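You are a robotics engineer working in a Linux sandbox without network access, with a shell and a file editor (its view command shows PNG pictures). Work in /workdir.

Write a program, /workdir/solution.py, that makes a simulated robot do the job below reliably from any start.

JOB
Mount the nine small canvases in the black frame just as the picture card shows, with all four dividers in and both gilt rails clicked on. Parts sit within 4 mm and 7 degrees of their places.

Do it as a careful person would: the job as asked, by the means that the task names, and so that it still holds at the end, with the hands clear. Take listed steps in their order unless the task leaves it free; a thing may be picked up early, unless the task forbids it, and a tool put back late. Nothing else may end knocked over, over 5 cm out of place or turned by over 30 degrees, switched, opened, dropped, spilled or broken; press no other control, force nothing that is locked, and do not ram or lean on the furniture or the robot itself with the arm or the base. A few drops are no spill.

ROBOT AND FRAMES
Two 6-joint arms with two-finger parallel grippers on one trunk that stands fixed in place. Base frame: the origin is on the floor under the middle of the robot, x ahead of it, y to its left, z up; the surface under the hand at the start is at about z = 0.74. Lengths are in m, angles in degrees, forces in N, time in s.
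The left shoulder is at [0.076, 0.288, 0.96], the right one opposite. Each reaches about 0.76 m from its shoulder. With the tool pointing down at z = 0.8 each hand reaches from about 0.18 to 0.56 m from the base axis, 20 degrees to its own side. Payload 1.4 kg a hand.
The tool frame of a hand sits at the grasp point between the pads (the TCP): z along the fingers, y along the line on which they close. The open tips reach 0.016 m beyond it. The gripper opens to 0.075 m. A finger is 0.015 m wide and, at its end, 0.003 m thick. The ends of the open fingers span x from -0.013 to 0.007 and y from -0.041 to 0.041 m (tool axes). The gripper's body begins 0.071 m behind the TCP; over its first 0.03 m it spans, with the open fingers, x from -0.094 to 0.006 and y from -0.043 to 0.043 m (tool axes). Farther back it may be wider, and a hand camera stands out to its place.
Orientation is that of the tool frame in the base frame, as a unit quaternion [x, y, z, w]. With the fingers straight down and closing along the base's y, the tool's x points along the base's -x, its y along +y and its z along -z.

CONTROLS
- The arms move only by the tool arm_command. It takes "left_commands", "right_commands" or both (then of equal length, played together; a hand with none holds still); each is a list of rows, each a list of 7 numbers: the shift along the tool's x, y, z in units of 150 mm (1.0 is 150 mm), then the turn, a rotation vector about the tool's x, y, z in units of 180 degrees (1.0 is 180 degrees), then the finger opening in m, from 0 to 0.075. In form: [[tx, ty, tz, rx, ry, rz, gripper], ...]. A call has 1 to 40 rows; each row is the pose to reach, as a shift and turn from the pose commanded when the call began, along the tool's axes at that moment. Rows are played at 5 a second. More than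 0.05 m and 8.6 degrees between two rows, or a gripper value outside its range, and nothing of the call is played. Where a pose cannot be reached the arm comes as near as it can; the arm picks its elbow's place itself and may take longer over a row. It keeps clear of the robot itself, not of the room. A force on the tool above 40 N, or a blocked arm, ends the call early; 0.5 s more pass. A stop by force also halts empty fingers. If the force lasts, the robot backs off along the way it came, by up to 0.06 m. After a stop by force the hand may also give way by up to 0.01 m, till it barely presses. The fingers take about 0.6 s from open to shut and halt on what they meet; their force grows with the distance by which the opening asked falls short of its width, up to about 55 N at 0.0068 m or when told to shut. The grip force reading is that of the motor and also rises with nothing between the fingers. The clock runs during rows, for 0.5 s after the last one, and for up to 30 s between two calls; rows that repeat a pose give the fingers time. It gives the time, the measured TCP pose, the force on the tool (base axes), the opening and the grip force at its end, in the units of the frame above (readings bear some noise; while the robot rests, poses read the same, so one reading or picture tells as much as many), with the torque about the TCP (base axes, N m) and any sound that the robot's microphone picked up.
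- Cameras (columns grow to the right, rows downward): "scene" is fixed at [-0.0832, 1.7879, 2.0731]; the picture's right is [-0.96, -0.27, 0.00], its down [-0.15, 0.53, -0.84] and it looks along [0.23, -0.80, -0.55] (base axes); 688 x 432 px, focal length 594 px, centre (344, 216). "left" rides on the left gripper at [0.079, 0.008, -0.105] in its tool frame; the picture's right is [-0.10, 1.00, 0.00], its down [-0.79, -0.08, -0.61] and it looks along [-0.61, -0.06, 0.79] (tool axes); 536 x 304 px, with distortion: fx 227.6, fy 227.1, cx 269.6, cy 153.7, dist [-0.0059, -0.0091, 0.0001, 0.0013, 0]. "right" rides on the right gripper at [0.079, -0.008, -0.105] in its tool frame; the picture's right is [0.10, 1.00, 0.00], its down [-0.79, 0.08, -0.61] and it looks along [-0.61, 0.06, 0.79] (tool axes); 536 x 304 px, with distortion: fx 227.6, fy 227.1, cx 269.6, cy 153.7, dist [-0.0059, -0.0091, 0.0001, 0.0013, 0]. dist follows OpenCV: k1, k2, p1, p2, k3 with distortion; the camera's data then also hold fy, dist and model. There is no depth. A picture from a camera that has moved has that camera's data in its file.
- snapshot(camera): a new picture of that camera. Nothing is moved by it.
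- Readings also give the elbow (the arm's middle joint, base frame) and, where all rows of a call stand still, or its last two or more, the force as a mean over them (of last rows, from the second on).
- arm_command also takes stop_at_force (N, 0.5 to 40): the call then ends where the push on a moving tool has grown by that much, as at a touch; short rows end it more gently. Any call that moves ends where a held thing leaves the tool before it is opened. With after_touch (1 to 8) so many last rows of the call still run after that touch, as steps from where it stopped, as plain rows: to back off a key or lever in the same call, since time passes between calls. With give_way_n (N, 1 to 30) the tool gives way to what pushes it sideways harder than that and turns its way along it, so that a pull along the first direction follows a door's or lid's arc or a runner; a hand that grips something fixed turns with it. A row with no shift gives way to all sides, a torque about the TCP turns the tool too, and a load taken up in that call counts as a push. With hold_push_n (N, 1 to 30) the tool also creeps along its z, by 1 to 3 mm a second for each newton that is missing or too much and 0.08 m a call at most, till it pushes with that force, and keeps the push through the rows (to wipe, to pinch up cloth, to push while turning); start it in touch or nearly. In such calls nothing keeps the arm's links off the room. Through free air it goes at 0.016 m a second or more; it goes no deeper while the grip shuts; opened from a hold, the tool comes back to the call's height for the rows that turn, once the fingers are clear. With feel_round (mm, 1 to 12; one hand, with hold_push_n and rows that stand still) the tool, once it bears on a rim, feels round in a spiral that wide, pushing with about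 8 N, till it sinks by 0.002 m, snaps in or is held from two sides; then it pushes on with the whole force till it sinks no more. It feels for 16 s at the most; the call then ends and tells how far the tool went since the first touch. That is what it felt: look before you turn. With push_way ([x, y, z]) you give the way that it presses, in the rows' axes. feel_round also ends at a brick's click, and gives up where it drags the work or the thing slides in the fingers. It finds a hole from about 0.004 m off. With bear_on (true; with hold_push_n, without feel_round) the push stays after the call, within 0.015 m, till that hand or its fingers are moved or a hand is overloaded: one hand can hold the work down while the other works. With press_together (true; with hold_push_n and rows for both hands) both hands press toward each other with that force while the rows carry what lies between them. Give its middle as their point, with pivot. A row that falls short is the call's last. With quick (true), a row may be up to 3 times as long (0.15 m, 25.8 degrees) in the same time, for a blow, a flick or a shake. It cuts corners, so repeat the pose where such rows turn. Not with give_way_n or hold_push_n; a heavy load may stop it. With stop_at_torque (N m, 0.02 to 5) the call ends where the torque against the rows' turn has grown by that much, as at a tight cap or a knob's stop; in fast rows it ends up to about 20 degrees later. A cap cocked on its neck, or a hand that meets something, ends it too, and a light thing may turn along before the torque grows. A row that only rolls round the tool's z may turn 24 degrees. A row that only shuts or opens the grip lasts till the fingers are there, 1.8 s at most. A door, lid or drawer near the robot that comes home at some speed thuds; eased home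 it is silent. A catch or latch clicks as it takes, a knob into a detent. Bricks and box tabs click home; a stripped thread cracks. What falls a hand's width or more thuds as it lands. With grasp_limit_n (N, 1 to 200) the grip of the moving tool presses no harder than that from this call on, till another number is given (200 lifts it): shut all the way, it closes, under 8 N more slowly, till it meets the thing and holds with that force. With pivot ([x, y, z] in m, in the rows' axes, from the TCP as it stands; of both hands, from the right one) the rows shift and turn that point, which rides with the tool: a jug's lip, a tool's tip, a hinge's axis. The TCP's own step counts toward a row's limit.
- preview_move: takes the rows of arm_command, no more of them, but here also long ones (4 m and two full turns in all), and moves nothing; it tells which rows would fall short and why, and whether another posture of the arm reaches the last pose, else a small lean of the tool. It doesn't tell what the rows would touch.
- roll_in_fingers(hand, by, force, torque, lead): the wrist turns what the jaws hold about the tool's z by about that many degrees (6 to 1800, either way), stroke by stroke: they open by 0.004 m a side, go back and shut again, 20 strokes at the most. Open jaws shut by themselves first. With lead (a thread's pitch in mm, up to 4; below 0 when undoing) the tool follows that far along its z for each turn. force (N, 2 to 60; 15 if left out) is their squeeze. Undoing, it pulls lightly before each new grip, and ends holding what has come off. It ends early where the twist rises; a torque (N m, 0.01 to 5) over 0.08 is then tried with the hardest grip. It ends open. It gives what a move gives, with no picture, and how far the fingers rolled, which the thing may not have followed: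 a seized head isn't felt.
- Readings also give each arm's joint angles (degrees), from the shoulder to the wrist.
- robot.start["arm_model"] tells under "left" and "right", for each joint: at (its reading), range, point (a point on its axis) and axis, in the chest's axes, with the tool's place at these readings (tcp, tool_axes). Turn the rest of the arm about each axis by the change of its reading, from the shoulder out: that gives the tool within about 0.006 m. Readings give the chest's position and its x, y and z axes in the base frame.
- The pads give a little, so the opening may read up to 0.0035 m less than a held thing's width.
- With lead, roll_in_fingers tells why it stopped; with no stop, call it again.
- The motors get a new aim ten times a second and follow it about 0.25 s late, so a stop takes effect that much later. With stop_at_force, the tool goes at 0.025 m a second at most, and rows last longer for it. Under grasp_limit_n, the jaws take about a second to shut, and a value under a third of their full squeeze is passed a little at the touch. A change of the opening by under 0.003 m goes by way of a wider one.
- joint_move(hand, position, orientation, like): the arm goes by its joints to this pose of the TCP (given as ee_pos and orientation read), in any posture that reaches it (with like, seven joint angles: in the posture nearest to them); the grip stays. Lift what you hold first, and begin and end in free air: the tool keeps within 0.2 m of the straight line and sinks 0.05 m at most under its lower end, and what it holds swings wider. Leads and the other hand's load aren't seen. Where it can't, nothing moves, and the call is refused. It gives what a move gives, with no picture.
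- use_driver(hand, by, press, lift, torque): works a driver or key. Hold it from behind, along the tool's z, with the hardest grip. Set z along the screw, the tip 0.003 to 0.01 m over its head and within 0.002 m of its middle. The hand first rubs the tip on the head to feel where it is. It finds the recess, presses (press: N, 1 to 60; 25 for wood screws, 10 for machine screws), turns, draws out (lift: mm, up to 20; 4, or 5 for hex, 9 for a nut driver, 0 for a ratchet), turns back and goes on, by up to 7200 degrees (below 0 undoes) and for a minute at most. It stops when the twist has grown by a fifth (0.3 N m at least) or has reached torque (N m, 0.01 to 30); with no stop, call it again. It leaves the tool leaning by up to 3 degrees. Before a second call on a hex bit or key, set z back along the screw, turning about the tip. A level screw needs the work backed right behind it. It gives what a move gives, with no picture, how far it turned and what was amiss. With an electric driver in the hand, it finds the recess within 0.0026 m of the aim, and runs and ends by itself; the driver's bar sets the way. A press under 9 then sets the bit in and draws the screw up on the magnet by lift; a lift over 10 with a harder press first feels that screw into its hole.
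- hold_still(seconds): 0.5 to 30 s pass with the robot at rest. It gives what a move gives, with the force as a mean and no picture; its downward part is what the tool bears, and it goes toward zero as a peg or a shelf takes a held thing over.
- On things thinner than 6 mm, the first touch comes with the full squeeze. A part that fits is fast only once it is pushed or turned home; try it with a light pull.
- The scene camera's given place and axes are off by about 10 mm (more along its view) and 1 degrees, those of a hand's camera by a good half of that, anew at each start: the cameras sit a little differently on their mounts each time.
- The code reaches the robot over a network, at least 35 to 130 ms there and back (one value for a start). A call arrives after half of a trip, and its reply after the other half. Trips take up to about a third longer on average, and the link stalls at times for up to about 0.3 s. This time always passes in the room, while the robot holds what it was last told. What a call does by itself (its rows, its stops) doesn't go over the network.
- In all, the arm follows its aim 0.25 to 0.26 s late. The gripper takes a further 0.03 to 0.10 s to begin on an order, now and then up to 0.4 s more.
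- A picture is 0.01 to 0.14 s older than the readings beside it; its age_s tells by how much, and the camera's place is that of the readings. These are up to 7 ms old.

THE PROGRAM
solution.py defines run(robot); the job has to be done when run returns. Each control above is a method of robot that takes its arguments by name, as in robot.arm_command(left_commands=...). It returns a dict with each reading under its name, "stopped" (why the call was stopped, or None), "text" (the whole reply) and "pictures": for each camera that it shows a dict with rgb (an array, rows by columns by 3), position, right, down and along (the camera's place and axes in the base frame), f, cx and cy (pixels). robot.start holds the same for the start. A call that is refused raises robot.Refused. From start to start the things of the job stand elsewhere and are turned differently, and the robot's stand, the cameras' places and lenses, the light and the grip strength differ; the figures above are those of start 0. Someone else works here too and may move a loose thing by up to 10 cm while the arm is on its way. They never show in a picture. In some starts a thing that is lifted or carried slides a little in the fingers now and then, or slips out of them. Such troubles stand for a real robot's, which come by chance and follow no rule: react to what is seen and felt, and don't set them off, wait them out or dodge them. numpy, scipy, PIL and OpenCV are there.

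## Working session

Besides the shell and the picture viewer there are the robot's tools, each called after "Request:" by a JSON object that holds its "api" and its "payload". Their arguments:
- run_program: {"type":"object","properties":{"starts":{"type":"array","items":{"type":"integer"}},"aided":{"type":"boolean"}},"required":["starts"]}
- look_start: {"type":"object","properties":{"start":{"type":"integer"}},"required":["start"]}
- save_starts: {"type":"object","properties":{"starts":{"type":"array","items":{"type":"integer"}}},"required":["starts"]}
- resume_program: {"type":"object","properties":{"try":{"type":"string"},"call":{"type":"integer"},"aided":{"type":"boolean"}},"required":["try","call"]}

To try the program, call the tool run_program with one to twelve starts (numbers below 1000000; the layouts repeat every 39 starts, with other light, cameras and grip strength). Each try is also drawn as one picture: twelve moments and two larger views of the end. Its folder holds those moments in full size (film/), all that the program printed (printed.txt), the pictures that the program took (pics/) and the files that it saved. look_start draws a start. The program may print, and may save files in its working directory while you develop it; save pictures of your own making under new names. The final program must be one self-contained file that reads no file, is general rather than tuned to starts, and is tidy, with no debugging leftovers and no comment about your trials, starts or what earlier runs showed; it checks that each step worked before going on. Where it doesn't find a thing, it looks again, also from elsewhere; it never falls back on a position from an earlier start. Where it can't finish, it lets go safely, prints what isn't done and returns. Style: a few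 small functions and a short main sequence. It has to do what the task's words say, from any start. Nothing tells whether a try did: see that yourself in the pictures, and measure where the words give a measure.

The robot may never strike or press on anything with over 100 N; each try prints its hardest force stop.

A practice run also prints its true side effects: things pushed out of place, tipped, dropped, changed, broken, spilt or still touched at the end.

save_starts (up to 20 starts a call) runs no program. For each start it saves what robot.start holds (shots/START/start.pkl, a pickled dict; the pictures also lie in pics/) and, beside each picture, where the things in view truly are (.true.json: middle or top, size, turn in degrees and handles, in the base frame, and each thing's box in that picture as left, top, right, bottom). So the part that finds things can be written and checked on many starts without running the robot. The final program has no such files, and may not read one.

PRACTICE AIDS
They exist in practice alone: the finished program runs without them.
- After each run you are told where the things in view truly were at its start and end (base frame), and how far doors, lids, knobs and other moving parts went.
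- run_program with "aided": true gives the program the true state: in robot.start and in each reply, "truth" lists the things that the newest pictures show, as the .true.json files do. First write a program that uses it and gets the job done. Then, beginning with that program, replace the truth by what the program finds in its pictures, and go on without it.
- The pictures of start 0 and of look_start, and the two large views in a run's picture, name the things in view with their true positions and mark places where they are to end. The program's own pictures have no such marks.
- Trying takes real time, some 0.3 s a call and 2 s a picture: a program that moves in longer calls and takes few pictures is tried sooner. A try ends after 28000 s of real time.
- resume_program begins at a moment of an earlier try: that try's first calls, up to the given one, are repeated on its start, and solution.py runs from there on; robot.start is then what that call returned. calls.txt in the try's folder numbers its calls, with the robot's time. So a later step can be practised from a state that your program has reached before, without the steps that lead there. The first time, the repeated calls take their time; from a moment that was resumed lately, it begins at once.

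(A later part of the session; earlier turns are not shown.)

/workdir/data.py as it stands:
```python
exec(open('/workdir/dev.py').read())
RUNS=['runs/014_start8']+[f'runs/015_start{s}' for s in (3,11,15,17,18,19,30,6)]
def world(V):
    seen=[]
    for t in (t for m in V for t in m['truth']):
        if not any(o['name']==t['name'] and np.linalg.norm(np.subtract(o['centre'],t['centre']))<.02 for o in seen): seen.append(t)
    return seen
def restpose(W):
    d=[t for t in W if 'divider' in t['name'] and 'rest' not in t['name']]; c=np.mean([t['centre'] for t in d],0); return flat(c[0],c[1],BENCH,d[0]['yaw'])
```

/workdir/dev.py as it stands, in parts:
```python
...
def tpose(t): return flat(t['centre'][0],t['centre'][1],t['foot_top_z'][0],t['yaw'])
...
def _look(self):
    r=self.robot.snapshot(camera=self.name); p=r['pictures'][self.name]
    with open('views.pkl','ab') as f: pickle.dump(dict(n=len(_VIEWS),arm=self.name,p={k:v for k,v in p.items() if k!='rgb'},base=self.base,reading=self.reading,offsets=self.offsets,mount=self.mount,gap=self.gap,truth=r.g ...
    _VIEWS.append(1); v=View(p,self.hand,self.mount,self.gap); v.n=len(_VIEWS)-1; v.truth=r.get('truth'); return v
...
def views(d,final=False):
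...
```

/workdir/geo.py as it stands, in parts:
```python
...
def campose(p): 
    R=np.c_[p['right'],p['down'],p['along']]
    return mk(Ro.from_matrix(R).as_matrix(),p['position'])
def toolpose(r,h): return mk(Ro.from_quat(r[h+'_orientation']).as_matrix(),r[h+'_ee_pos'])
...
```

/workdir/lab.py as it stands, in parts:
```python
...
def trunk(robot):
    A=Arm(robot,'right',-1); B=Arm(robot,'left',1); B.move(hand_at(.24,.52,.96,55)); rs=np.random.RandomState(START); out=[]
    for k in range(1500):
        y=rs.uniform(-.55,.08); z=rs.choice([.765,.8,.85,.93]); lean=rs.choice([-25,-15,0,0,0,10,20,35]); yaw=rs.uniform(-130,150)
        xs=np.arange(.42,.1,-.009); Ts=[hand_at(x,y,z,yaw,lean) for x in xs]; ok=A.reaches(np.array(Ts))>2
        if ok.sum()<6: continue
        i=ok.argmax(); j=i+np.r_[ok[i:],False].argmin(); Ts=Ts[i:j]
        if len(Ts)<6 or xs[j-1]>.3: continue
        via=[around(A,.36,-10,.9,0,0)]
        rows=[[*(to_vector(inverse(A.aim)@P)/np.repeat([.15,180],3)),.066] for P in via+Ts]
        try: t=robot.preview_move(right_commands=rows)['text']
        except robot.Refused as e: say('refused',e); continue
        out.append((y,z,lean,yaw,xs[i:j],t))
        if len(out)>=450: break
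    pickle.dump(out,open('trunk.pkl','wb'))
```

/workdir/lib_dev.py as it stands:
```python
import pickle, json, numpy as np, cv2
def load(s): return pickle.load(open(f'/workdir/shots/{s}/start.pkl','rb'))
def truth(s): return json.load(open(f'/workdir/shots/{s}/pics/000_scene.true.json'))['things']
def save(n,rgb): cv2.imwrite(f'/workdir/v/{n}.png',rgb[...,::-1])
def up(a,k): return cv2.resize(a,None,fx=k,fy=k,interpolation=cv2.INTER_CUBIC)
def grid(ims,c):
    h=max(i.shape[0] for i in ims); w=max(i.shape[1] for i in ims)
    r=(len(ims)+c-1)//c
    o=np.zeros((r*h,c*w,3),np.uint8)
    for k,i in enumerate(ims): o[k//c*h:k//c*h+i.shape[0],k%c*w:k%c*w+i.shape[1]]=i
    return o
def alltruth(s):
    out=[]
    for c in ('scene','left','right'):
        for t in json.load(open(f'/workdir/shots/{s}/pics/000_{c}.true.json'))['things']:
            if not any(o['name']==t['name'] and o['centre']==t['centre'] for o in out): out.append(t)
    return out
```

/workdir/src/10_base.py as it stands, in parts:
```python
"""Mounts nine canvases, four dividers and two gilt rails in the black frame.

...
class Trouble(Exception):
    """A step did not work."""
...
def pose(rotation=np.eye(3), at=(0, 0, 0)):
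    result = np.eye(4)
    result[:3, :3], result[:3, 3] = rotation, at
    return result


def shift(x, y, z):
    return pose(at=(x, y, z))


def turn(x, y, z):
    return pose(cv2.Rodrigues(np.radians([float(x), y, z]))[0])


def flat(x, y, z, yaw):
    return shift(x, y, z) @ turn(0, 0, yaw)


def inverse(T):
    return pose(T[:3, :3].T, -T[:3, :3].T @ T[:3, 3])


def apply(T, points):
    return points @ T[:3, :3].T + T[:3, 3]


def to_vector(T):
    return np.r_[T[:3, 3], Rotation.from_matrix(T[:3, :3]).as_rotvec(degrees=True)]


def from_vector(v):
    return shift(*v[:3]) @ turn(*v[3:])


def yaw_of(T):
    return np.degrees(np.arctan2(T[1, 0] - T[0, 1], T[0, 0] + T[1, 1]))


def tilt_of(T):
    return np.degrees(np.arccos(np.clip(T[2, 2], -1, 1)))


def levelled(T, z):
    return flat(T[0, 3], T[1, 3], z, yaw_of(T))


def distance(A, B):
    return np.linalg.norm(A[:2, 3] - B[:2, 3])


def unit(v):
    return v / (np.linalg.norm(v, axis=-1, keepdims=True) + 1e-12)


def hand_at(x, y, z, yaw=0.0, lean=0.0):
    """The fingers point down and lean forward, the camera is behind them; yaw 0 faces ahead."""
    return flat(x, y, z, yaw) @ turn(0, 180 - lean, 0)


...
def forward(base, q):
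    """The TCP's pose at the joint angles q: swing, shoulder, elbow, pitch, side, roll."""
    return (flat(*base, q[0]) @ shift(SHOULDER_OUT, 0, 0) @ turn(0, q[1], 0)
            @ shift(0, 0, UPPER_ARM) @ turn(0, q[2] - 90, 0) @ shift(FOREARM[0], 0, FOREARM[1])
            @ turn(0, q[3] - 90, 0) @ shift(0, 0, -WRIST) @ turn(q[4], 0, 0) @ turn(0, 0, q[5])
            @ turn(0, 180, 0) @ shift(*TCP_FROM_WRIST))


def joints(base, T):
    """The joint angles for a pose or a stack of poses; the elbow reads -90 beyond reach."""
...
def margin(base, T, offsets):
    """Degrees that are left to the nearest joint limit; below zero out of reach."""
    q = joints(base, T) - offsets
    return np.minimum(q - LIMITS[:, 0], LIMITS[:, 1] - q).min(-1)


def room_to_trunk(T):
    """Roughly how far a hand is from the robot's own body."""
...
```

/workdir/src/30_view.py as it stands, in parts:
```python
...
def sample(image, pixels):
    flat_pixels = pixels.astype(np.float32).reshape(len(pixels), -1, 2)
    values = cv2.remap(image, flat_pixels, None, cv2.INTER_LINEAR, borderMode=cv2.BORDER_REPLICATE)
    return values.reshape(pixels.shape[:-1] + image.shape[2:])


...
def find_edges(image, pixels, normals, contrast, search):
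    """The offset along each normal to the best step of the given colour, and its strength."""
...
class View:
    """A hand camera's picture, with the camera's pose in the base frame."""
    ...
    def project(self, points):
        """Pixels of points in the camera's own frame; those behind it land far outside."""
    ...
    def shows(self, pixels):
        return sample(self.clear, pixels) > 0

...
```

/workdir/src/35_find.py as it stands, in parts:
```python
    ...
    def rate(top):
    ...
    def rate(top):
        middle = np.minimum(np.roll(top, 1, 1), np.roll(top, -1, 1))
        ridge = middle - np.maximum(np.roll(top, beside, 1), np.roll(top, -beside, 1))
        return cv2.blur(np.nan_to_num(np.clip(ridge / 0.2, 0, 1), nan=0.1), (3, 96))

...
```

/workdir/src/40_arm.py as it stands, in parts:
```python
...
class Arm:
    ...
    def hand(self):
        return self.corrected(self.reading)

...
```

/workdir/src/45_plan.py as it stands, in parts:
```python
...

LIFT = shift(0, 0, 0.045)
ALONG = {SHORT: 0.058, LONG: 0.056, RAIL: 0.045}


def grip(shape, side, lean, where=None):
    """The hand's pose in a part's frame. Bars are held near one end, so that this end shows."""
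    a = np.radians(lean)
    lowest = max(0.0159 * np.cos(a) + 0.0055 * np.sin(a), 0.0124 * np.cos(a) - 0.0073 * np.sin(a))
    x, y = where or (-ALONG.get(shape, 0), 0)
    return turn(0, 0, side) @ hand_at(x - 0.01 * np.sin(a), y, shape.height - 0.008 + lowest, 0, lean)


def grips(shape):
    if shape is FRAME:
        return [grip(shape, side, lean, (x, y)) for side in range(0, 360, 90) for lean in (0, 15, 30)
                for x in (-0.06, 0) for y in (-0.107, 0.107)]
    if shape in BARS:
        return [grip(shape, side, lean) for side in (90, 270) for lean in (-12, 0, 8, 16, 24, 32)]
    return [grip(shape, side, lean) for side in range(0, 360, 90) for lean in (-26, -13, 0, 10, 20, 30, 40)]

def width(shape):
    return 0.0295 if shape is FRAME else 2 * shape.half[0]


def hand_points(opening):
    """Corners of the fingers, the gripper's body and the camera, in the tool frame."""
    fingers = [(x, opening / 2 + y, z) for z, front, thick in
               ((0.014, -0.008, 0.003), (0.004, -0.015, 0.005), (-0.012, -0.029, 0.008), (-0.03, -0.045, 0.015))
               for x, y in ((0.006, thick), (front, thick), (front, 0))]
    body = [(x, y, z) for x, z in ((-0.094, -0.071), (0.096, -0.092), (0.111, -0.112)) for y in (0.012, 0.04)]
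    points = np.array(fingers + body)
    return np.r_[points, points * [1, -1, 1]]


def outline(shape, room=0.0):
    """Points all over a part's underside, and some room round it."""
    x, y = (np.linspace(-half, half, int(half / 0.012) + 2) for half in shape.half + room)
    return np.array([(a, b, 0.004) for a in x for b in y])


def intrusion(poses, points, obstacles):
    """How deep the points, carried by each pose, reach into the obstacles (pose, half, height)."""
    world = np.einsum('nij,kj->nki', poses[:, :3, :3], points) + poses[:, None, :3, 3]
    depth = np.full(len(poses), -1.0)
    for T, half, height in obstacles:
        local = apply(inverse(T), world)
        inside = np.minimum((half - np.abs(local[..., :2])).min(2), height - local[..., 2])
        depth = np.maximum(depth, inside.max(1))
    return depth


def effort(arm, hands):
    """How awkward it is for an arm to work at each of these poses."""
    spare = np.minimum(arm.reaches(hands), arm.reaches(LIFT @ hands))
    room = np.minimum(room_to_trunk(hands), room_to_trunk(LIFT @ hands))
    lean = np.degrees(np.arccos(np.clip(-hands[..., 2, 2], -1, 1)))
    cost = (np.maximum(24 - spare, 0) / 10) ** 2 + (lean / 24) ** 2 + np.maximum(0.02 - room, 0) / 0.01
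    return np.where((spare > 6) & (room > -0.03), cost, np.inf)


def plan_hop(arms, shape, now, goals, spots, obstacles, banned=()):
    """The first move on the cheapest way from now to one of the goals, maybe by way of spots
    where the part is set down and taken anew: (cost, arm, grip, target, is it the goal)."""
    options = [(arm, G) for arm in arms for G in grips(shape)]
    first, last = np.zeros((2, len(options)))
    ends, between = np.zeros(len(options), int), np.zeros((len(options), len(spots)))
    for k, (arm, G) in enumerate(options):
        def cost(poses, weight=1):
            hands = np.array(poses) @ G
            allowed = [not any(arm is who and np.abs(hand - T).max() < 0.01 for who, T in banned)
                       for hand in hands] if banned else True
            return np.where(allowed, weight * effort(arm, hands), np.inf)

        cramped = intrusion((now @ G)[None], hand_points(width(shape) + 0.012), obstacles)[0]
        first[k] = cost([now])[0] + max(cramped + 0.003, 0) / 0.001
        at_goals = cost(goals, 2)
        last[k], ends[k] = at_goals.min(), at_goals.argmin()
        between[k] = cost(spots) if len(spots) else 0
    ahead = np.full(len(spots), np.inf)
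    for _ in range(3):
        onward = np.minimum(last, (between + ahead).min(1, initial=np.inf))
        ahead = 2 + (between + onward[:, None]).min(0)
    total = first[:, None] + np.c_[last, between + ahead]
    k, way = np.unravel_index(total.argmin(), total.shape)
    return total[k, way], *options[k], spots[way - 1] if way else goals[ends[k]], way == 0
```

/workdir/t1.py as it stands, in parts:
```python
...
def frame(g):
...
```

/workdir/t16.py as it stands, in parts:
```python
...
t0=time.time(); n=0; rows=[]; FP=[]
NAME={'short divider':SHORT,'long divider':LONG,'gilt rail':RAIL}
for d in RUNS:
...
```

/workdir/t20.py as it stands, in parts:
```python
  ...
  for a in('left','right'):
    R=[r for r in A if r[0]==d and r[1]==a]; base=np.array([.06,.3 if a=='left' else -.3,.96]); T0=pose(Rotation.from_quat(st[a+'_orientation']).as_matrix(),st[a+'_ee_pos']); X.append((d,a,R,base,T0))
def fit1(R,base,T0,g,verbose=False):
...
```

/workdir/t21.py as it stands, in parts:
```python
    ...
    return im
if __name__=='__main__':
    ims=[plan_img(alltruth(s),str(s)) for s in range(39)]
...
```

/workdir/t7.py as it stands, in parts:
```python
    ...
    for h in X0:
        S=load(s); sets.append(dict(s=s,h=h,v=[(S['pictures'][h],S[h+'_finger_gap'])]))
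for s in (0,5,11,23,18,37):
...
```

```bash
cd /workdir && python - <<'EOF'
s=open('src/45_plan.py').read()
a=s.index('LIFT = '); b=s.index('def hand_points')
s=s[:a]+'''LIFT = shift(0, 0, 0.045)
TIP_CORNERS = np.array([(x, y, z) for x, z in ((0.0055, 0.0159), (-0.0073, 0.0124)) for y in (-0.002, 0.002)])


def tip_at(point, hand):
    """The hand turned like the given one, with the fingers' lowest corner at a point."""
    corners = TIP_CORNERS @ hand[:3, :3].T
    return pose(hand[:3, :3], point - [*corners[:, :2].mean(0), corners[:, 2].min()])


def grips(shape):
    """Poses of the hand in a part's frame. Bars are held near one end, so that this end shows."""
    back = {SHORT: 0.058, LONG: 0.056, RAIL: 0.045}.get(shape)
    sides, leans = ((90, 270), range(-8, 33, 8)) if back else ((0, 90, 180, 270), (-26, -13, 0, 10, 20, 30, 40))
    return [turn(0, 0, side) @ tip_at(np.array([-(back or 0.0003 * lean), 0, shape.height - 0.008]),
                                      hand_at(0, 0, 0, 0, lean)) for side in sides for lean in leans]


'''+s[b:]
s=s.replace("hand_points(width(shape) + 0.012)","hand_points(2 * shape.half[0] + 0.012)")
s=s.replace("np.maximum(0.02 - room, 0) / 0.01","np.maximum(0.02 - room, 0) / 0.005").replace("(room > -0.03)","(room > 0)")
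open('src/45_plan.py','w').write(s)
EOF
cat > t25.py <<'EOF'
exec(open('dev.py').read())
from lib_dev import alltruth
import sys
class A:
    def __init__(s,side): s.side=side; s.base=np.array([.06,.3*side,.96]); s.name='LR'[side<0]
    def reaches(s,T): return margin(s.base,T,0)
arms=[A(1),A(-1)]
PL={SHORT:[flat(x,0,.006,0) for x in(-.033,.033)],LONG:[flat(0,y,.006,90) for y in(-.033,.033)],RAIL:[flat(x,0,.016,0) for x in(-.107,.107)]}
def sim(s,XT,XMAX):
    tr=alltruth(s); F=tpose([t for t in tr if 'frame' in t['name']][0]); edge=.295 if s in(3,30) else .185; parts=[]; fixed=[]
    for t in tr:
        sh={'short divider':SHORT,'long divider':LONG,'gilt rail':RAIL}.get(t['name']) or next((c for c in CANVASES if c.name==t['name']),None)
        if sh: parts.append([sh,tpose(t),False])
        if sh in(SHORT,LONG): fixed.append((levelled(tpose(t),BENCH),np.array([.022,.07]),.012))
    out=''
    def obst(me): return fixed+[(F,FRAME.half,.016)]+[(p[1],p[0].half,p[0].height) for p in parts if p is not me]
    def spots(p,extra=[]):
        sh=p[0]; P=np.array([flat(x,y,BENCH,yaw_of(F)+yaw) for x in np.arange(max(edge+.04,.24),.52,.028) for y in np.arange(-.46,.44,.04) for yaw in (range(0,180,15) if sh in BARS else range(0,360,30))])
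        corners=np.einsum('nij,kj->nki',P[:,:3,:3],outline(sh))+P[:,None,:3,3]
        ok=(intrusion(P,outline(sh,.018),obst(p)+extra)<0)&(corners[...,0].min(1)>edge+.01)&(abs(corners[...,1]).max(1)<.5)
        return list(P[ok])+([F@flat(0,y,.016,90) for y in(-.111,.111)] if sh in BARS else [])
    if F[0,3]>XMAX:
        opts=[]
        for dy in np.arange(-.06,.061,.02):
            d=np.array([max(XT,edge+.1)-F[0,3],dy,0]); S=np.array([shift(*(d*k))@F for k in np.linspace(.3,1,5)]); pts=outline(FRAME,.008)
            bl=[p for p in parts if intrusion(S,pts,[(p[1],p[0].half,p[0].height)]).max()>0 and p[1][2,3]<BENCH+.005]
            opts.append((len(bl)+abs(F[1,3]+dy+.01)/.04+100*(intrusion(S,pts,fixed).max()>0),dy,bl,S))
        c,dy,bl,S=min(opts,key=lambda o:o[0]); out+='pull %.2f>%.2f y%.2f c%.0f '%(F[0,3],S[-1][0,3],S[-1][1,3],c)
        for p in bl:
            sp=spots(p,[(T,FRAME.half,.016) for T in S]); c,arm,G,T,done=plan_hop(arms,p[0],p[1],sp,[],obst(p)); out+='clr%.0f '%c; p[1]=T
        F=S[-1]
    else: out+='F %.2f %.2f '%(F[0,3],F[1,3])
    free={k:list(v) for k,v in PL.items()}; hops=0; worst=0
    order=[p for sh in(SHORT,LONG) for p in parts if p[0] is sh]+sorted([p for p in parts if p[0] in CANVASES],key=lambda p:np.hypot(p[1][0,3]-.06,p[1][1,3]+.3))+[p for p in parts if p[0] is RAIL]
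    for p in order:
        sh=p[0]; places=free[sh] if sh in BARS else [flat(*CELLS[CANVASES.index(sh)],.006,0)]
        goals=[F@P@turn(0,0,a) for P in places for a in((0,180) if sh in BARS else(0,))]; w=''
        for k in range(5):
            c,arm,G,T,done=plan_hop(arms,sh,p[1],goals,spots(p),obst(p))
            if k==0 and (c>16 and np.hypot(*(p[1][:2,3]-arms[1].base[:2]))>.6):
                d=(arms[1].base-p[1][:3,3])*[1,1,0]; p[1]=shift(*(unit(d)*(np.linalg.norm(d)-.52)))@p[1]; w+='f'; continue
            if not np.isfinite(c): w+='!!'; break
            w+=arm.name+'%d'%round(180-tilt_of(G))+('*' if c>14 else ''); p[1]=T; hops+=1
            if done:
                worst=max(worst,effort(arm,T@G))
                if sh in BARS: free[sh]=[P for P in places if distance(F@P,T)>.01]
                break
        out+=w+' '
    return out,hops,worst
if __name__=='__main__':
    XT,XMAX=float(sys.argv[1]),float(sys.argv[2]); H=[]
    for s in range(39):
        o,h,w=sim(s,XT,XMAX); H.append((h,w)); print(s,o,h,'%.1f'%w,flush=True)
    print(np.mean(H,0))
EOF
(timeout 560 python t25.py .38 .42 > o1.txt &  timeout 560 python t25.py .42 .47 > o2.txt; wait); cat o1.txt; tail -1 o2.txt; grep -c '!!' o2.txt
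```

```text
0 pull 0.46>0.38 y-0.03 c0 L0 L0 L0 L0 R10 R0 R0R0 R0 R0 R10L10 R20 R40L0 L0 L16  17 0.7
1 pull 0.44>0.38 y-0.12 c4 clr0 L8 R8 L8 R8 R13 R0 R13 R0 R0 R0 R20 R20R0 R30 L0 L0R8  17 1.6
2 pull 0.47>0.38 y-0.00 c0 L0 L0 L0 L0 R0R10 R0 R0 R10 R0R10 R20 R10 R30R0 R40L0 L0 L8  19 0.7
3 pull 0.54>0.40 y-0.14 c3 L8 R24 L8 R16 R0 R0 R0 R10 R10 R20R0 fR10 fR10 fR20 L0 L0R8  17 1.0
4 pull 0.43>0.38 y-0.00 c1 clr2 L0 L0 L0 L0 R0 R13R10 R0R20 R0 R0 R10 R30 L20 L0 L8  16 1.6
5 F 0.37 -0.05 L0 L0 L0 L0 R0 R0 R0 R0 R13 R0R10 R10 R10 R40R0 L0 L16  17 1.4
6 pull 0.48>0.38 y-0.03 c1 clr0 L0 L0 L0 L0 R10 R0 R0 R0 R0R0 R13 R10 R20R10 L20 L16 L24  17 1.1
7 F 0.34 -0.04 L0 L0 L0 L0 R13R0 R13R0 R0 R10 R0 R0R0 R0 R0 R20R0 L8 f!!  18 0.3
8 F 0.39 0.07 L0 L0 L0 L0 R0 R10 R0L10 R10 R10 R20 R10 R20L10 R30 L0 L8  17 1.6
9 pull 0.52>0.38 y-0.02 c2 clr0 clr0 L0 L0 L0 L0 R0 R10 R0 R10 R0 R10 R10R0 L0 fR20L0 L8 L8  17 1.3
10 F 0.42 0.07 L0 L0 L0 L0 R10 R0L0 R0L10 L13L0 R20 R0 R0R10 R10 R30L0 L0 L8  20 0.9
11 pull 0.44>0.38 y0.02 c2 clr0 L0 L0 L0 L0 R0R0 R0 R10 R0 R10 R20 R10 L0L20 R30L0 L0 L8  18 0.7
12 pull 0.45>0.38 y-0.05 c1 L0 L8 L0 L8 R0 R0R0 R0 R0 R20 R30 R30 fR0 fR0 L8 L16  16 1.6
13 pull 0.45>0.38 y0.01 c0 L0 L0 L0 L0 R13R10 R0 R0R0 R20 R0 R10 R10R0 R20R0 R30R0 L8 L8  20 0.7
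14 pull 0.47>0.38 y-0.09 c2 L0 L8 L0 L8 R0 R0 R0R0 R0 R10 R30 R40R0 fR10 fR10R0 L8 L0R0  19 1.6
15 pull 0.46>0.38 y-0.11 c4 clr0 L8 R8 L8 R0 R0 R0 R0 R0 R0 R10 R10R0 R20R0 fR0 L0 L8R16  18 0.4
16 pull 0.51>0.38 y-0.02 c1 clr0 L0 L0 L0 L0 R0 R0 R0 R0 R10 L0 R20 R30R10 R40L0 L0 L16  17 0.7
17 pull 0.44>0.38 y-0.08 c2 L0 R8 L0 R0 R0 R0 R0 R0 R0 R0R0 R20 R20 R40R10 L0 L24R0  18 0.7
18 F 0.34 -0.04 L0 L0 L0 L0 R0 R0R0 R0 R0 R0 R10 R10R0 R20R0 L20L0 L0 L8R0  20 0.2
19 pull 0.46>0.38 y0.03 c2 clr0 L0 L0 L0 L0 R0R10 R0 R10 R10 R0 R0 R10L10 L0L10 R40L0 L0 L8  19 0.7
20 pull 0.48>0.38 y-0.03 c0 L0 L0 L0 L0 R10 R0 R0 R0 R0 R0 R10 R30R10 fR10 L0 L16  16 0.7
21 pull 0.49>0.38 y-0.03 c2 clr0 L0 L0 L0 L0 R0 R0 R0 R10 R0R10 R10 L0 R10 R30 L0 L16  16 1.6
22 F 0.41 -0.14 L8 R8 L8 R0 R13 R13 R13 R0 R10 R0 R0 R20R0 R20 L8 L8R8  17 0.7
23 F 0.39 -0.09 L0 L8 L0 R8 R13 R13 R0 R0 R0R0 R0 R0 R0 R20R10 L0 L0L0R0  19 0.9
24 pull 0.45>0.38 y-0.01 c0 L0 L0 L0 L0 R10L0 R0R0 R0 R10 R0R0 R10 R10L0 R30 R30L0 L0 L16  20 1.6
25 pull 0.44>0.38 y-0.03 c2 clr0 L0 L0 L0 L0 R0 R0R10 R0 R10 R0 R10 R10 R20R0 R40R0 L0 L16  18 0.8
26 pull 0.46>0.38 y0.00 c1 clr0 L0 L0 L0 L0 R0R0 R0 R0R10 R0 R20 R0 R10 R10R10 R10 L0 L8  18 0.7
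27 pull 0.52>0.38 y-0.03 c2 clr0 clr0 L0 L0 L0 L0 R13 R0 R0 R0 R10 R0 R10 R10R0 R30R10 L0 L16  17 0.9
28 pull 0.57>0.38 y-0.00 c1 clr0 L0 L0 L0 L0 R0R0 R10 R0 R0R10 R0R0 R10 R20 R30L10 fR10 L0 L8  19 0.7
29 pull 0.50>0.38 y-0.11 c3 clr0 L8 L16 L8 R8 R0 R0 R0 R0R0 R0 R10R0 R10 R20 R40R0 L0 L0R8  19 0.7
30 pull 0.58>0.40 y-0.09 c3 clr0 L0 L8 L0 L16 R0R10 R0 R0 R0 R10R0 R10 R30 R40L0 R40R0 L8 L16R8  20 1.6
31 pull 0.48>0.38 y0.01 c0 L0 L0 L0 L0 R0 R0R0 R0 R0 R0R0 R10R0 R30L0 R20L0 R30 L0 L8  20 1.6
32 pull 0.44>0.38 y0.02 c1 L0 L0 L0 L0 R0 R0 R10 L20 R0R0 R10 R10 R10R10 R30L0 L0 L8  18 0.7
33 pull 0.46>0.38 y0.00 c0 L0 L0 L0 L0 R13R10 R0 R0 R10 R10 R0R0 R20 R10 R40R0 L0 L8  18 0.7
34 pull 0.43>0.38 y-0.07 c2 L0 L8 L0 L8 R0 R0 R0 R0 R0 R0 R10R0 R20 R40R10 L0 L0R8  18 0.7
35 pull 0.54>0.38 y-0.01 c1 clr0 L0 L0 L0 L0 R0R0 R0 R10 R0 R10 R10 R20 R40L10 fR10 L0 L16  17 0.7
36 pull 0.50>0.38 y-0.13 c4 clr0 L8 R16 L8 R8 R0R0 R0 R0 R0 R0 R10 R30R0 R40R0 fR10R0 L0 L0R8  20 0.4
37 F 0.39 -0.09 L0 R8 L0 R0 R13R0 R13R0 R13 R0 R0 R0R0 R10 R10 R20 L0 L0L0R0  20 0.7
38 pull 0.54>0.38 y-0.08 c3 clr0 L0 L8 L0 L8 R0 R0 R0 R10 R0 R10R0 R30R0 R40R10 fR20 L0 L0R16  19 0.7
[18.1   0.93]
[18.82  1.14]
1
```

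```bash
cd /workdir && cat > src/40_arm.py <<'EOF'


# ---------------------------------------------------------------- one arm

OPEN, TIP = 0.075, 0.016
STIFFNESS = np.array([80, 80, 80, 40, 10, 10])


def stirred(rows, radii):
    """The rows with small level circles laid over them, which free the joints from friction."""
    phases = 2 * np.pi * np.arange(len(rows)) / 3
    return [shift(*(T[:3, 3] + (radius * np.cos(phase), radius * np.sin(phase), 0)))
            @ turn(0, 0, 150 * radius * np.cos(0.75 * phase)) @ pose(T[:3, :3])
            for T, radius, phase in zip(rows, radii, phases)]


def facing(point, yaw, lean, away, angle):
    """The hand whose camera sees a point from that far, at an angle to the fingers' line."""
    hand, a = hand_at(0, 0, 0, yaw, lean), np.radians(angle)
    seen = np.array([0.079 - away * np.sin(a), 0, -0.105 + away * np.cos(a)])
    return shift(*(point - apply(hand, seen))) @ hand


LOOKS = np.array([facing(np.zeros(3), *choice) for choice in itertools.product(
    range(0, 360, 15), (-10, 0, 12, 24, 36), (0.19, 0.23, 0.27, 0.32, 0.38, 0.45), (14, 21, 28))])


class Arm:
    """Moves one hand in true coordinates: the motors' readings corrected by joint offsets."""

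    def __init__(self, robot, name, side):
        self.robot, self.name, self.side = robot, name, side
        self.base = self.read_base = np.array([0.06, 0.3 * side, 0.96])
        self.offsets, self.opening, self.heard = np.zeros(6), OPEN, ''
        self.note(robot.start)
        self.first = self.aim = self.reading
        lens = robot.start['pictures'][name]
        axes = Rotation.from_matrix(np.c_[lens['right'], lens['down'], lens['along']]).as_matrix()
        self.mount = inverse(self.reading) @ pose(axes, lens['position'])

    def note(self, reply):
        self.reply, self.gap = reply, reply[self.name + '_finger_gap']
        self.reading = pose(Rotation.from_quat(reply[self.name + '_orientation']).as_matrix(),
                            reply[self.name + '_ee_pos'])
        self.heard += str(reply.get('heard') or '')

    def corrected(self, T):
        return forward(self.base, joints(self.read_base, T) + self.offsets)

    def as_read(self, T):
        return forward(self.read_base, joints(self.base, T) - self.offsets)

    @property
    def hand(self):
        return self.corrected(self.reading)

    @property
    def goal(self):
        return self.corrected(self.aim)

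    def reaches(self, T):
        return margin(self.base, T, self.offsets)

    def around(self, radius, swing, z, yaw, lean):
        """A pose round the shoulder; angles count outward, to the arm's own side."""
        x, y, _ = apply(flat(*self.base, swing * self.side), np.array([radius, 0, 0]))
        return hand_at(x, y, z, yaw * self.side, lean)

    def within(self, T, spare=8, room=0.01):
        """The pose, drawn in until the arm reaches it and kept off the robot's body."""
        for _ in range(60):
            out = (T[:3, 3] - self.base) * [1, 1, 0]
            if room_to_trunk(T) < room:
                T = shift(0.004, 0, 0) @ T
            elif self.reaches(T) < spare:
                T = shift(*(unit(out) * 0.005 * np.sign(0.3 - np.linalg.norm(out)) - (0, 0, 0.002 * (T[2, 3] > 0.9)))) @ T
            else:
                break
        return T

    def vantage(self, points, rate=lambda eyes: 0):
        """A pose from which the points show clear of the fingers; rate weighs the camera's place."""
        hands = shift(*points.mean(0)) @ LOOKS
        cameras = hands @ self.mount
        seen = np.einsum('nji,nkj->nki', cameras[:, :3, :3], points - cameras[:, None, :3, 3])
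        across, down = np.abs(seen[..., 0]) / seen[..., 2], seen[..., 1] / seen[..., 2]
        hidden = (across > 1.05) | (down < -0.6) | (down > np.clip(across - 0.2, -0.07, 0.3))
        eyes = cameras[:, :3, 3] - points.mean(0)
        cost = (8 * hidden.mean(1) + 10 * np.linalg.norm(eyes, axis=1) + rate(eyes)
                + np.abs(joints(self.base, hands)[:, 5] - joints(self.base, self.goal)[5]) / 300)
        free = (self.reaches(hands) > 8) & (room_to_trunk(hands) > 0.01) & (hands[:, 2, 3] > BENCH + 0.07)
        return self.within(hands[np.argmin(cost + 100 * ~free - np.minimum(self.reaches(hands), 0))])

    def look(self):
        picture = self.robot.snapshot(camera=self.name)['pictures'][self.name]
        return View(picture, self.hand, self.mount, self.gap)

    def play(self, poses, **options):
        """Plays true poses, one a row."""
        if self.reaches(np.array(poses)).min() < -3:
            raise Trouble(f'the {self.name} arm does not reach there')
        aims = [self.as_read(T) for T in poses]
        for first in range(0, len(aims), 40):
            part = aims[first:first + 40]
            rows = [[*(to_vector(inverse(self.aim) @ T) / np.repeat([0.15, 180], 3)), self.opening]
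                    for T in part]
            self.note(self.robot.arm_command(**{self.name + '_commands': rows}, **options))
            self.aim = self.reading if self.reply['stopped'] else part[-1]
            if self.reply['stopped']:
                raise Trouble(f"the {self.name} arm was stopped: {self.reply['stopped']}")

    def polar(self, T):
        x, y, z = T[:3, 3] - self.base
        swing = np.degrees(np.arctan2(y, x))
        upright = turn(0, 0, -swing) @ T @ turn(0, 180, 0)
        return np.r_[np.hypot(x, y), swing, z,
                     Rotation.from_matrix(upright[:3, :3]).as_euler('ZYX', degrees=True)]

    def path(self, start, end, step):
        """Rows from one pose to another, swinging round the shoulder."""
        a, b = self.polar(start), self.polar(end)
        length = np.linalg.norm([b[0] - a[0], np.radians(b[1] - a[1]) * max(a[0], b[0]), b[2] - a[2]])
        angle = np.linalg.norm(np.abs(b[3:] - a[3:] + [b[1] - a[1], 0, 0])) + abs(b[1] - a[1]) / 4
        return [flat(*self.base, swing) @ flat(r, 0, z, yaw) @ turn(0, lean, 0) @ turn(side, 0, 0)
                @ turn(0, 180, 0) for r, swing, z, yaw, lean, side
                in np.linspace(a, b, int(max(length / step, angle / 7)) + 2)[1:]]

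    def move(self, T, step=0.012):
        self.play(self.path(self.goal, T, step) + [T])

    def travel(self, T):
        """Goes to a pose by a way that is high enough and within reach."""
        start, rows = self.goal, []
        way = self.path(start, T, 0.025)
        spare, room = min(8, *self.reaches(np.array([start, T]))), min(0.01, *room_to_trunk(np.array([start, T])))
        for k, row in enumerate(way[:-1]):
            rise = np.clip(BENCH + 0.095 - row[2, 3], 0, 0.01 * min(k + 1, len(way) - 1 - k))
            rows += self.path(rows[-1] if rows else start, self.within(shift(0, 0, rise) @ row, spare, room), 0.04)
        self.play(rows + self.path(rows[-1] if rows else start, T, 0.04) + [T])

    def settle(self, T, tolerance):
        """Comes to rest on a pose; what the readings still show as missing is made up for."""
        rows = self.path(self.goal, T, 0.008)
        for radius, count in ((0.007, 15), (0.006, 12), (0.006, 12), (0.006, 12)):
            self.play(rows + stirred([T] * count, np.linspace(radius, 0, count)) + [T])
            rows, miss = [], to_vector(inverse(levelled(T, T[2, 3])) @ self.hand @ inverse(T) @ levelled(T, T[2, 3]))
            if np.hypot(*miss[:2]) < tolerance and abs(miss[2]) < 0.0015 and abs(miss[5]) < 600 * tolerance:
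                break
            self.aim = self.aim @ from_vector(0.7 * to_vector(inverse(self.aim) @ self.reading))

    def pressed(self, T):
        """The shift of the aim for each newton that the soft arm is to press straight down."""
        q = joints(self.base, T)
        jacobian = np.array([forward(self.base, q + np.degrees(e))[:3, 3] - T[:3, 3]
                             for e in 1e-4 * np.eye(6)]).T / 1e-4
        return -(jacobian / STIFFNESS) @ jacobian[2]

    def fingers(self, opening):
        self.opening = float(np.clip(opening, 0, OPEN))
        self.play([self.goal] * 4)

    def find_mount(self, views):
        """Finds where the camera truly sits from the outline of the open fingers."""
        shares = [(k, (j + 0.5) / n) for k, n in enumerate((14, 3, 2, 14, 12, 6)) for j in range(n)]
        points = np.array([FINGER_OUTLINE[k] * (1 - s) + FINGER_OUTLINE[k + 1] * s for k, s in shares])
        along = unit(np.array([FINGER_OUTLINE[k + 1] - FINGER_OUTLINE[k] for k, _ in shares]))
        points = points + [0, self.gap / 2, 0]
        points, along = np.r_[points, points * [1, -1, 1]], np.r_[along, along * [-1, 1, -1]]

        def pixels(offset, points=points):
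            return views[0].project(apply(inverse(self.mount), points - offset))

        image = np.mean([view.sharp for view in views], 0)
        normals = unit(pixels(0, points + 1e-4 * along) - pixels(0))[:, ::-1] * [1, -1]
        brightness = np.log(cv2.GaussianBlur(image.mean(2), (0, 0), 1.1) + 10)
        grid = np.array(list(itertools.product(np.arange(-0.018, 0.019, 0.0015), repeat=3)))
        tried = pixels(grid[:, None])
        steps = sample(brightness, tried + 2 * normals) - sample(brightness, tried - 2 * normals)
        offset = grid[np.clip(steps, -0.6, 0.6).mean(1).argmax()]
        for search in (4, 2, 2):
            found, strength = find_edges(image, pixels(offset), normals, np.ones_like(points), search)
            found, trust = pixels(offset) + found[:, None] * normals, np.minimum(strength / 40, 1)
            offset = least_squares(lambda o: trust * np.sum((found - pixels(o)) * normals, 1),
                                   offset, loss='cauchy', f_scale=0.5, x_scale=0.001).x
        self.mount = self.rough_mount = shift(*offset) @ self.mount

    def calibrate(self, sightings, frame):
        """Solves joint offsets, base and camera mount from (reading, frame in the camera) pairs;
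        gives the frame's pose and the misfit. The hand's first reading anchors the base."""
        spread = np.array([0.6, 1, 1, 3, 2, 4, 1, 1, 90] + [0.0005] * 3 + [0.4] * 3 + [0.003] * 3)
        angles = [joints(self.read_base, reading) for reading, _ in sightings]
        first = joints(self.read_base, self.first)

        def errors(scaled):
            x = scaled * spread
            self.offsets = x[:6]
            self.base = self.first[:3, 3] - forward(np.zeros(3), first + x[:6])[:3, 3] + x[15:]
            self.mount = shift(0, 0, TIP) @ from_vector(x[9:15]) @ shift(0, 0, -TIP) @ self.rough_mount
            misses = [to_vector(inverse(forward(self.base, q + x[:6])) @ frame @ flat(x[6], x[7], 0, x[8])
                                @ inverse(self.mount @ seen)) for q, (_, seen) in zip(angles, sightings)]
            return np.r_[np.ravel(misses / np.repeat([0.001, 0.25], 3)), scaled]

        best = least_squares(errors, np.zeros(len(spread)), loss='soft_l1').x
        misfit, x = np.sqrt(np.mean(errors(best)[:-len(spread)] ** 2)), best * spread
        return frame @ flat(x[6], x[7], 0, x[8]), misfit
EOF
python - <<'EOF'
exec(open('/workdir/dev.py').read())
for yaw in (0,40,-70,100,170):
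    T=hand_at(.4,.1,.8,yaw,20); print(yaw_of(T),end=' ')
EOF
cat t17.py | head -60
```

```text
0.0 39.99999999999996 -70.00000000000003 100.00000000000001 170.0 exec(open('/workdir/data.py').read())
rows=[]; FP=[]
for d in RUNS:
    V=views(d,True); W=world(V); t0=time.time()
    cv=[mkview(m) for m in V if m['tag']=='card' and m['arm']=='left']; C=find_card(cv); t1=time.time(); o,sc=read_card(cv,C); t2=time.time()
    print(d[-7:],mm(C)[[0,1,5]],list(o)==list(CANVASES),np.diag(sc),'off %.2f'%(sc-9*np.eye(9)).max(),'edge',[round(find_bench_edge([mkview(m) for m in V if m['tag']=='survey' and m['arm']==a]),3) for a in('left','right')],'%.1f %.1f'%(t1-t0,t2-t1)); t0=time.time(); n=0
    best={}
    for m in V:
        if m['arm']!='right' or m['tag'] not in('survey',): continue
        v=mkview(m); c=v.on_plane([268,90],BENCH)[0]; n+=1
        for S in CANVASES:
            t=[t for t in W if t['name']==S.name][0]; T,q=find_canvas(v,S,c,.35)
            if T is None: continue
            E=mm(inverse(tpose(t))@T); ok=np.hypot(E[0],E[1])<25 and abs(E[5])<10
            best.setdefault(S.name,[0,0]); best[S.name][int(ok)]=max(best[S.name][int(ok)],q)
            if not ok and q>.45: FP.append(cv2.putText(draw(v,[(S,T)],1,.8),'%s %d %s q%.2f'%(d[-2:],m['n'],S.name,q),(5,295),0,.6,(255,255,0),2))
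    print('   ',*['%s %.2f/%.2f'%(k[:4],b[1],b[0]) for k,b in best.items()],'%.2fs'%((time.time()-t0)/n))
print(len(FP))
if FP: wr('v/b.png',cv2.resize(grid(FP[:12],4),None,fx=.75,fy=.75,interpolation=cv2.INTER_AREA))
```

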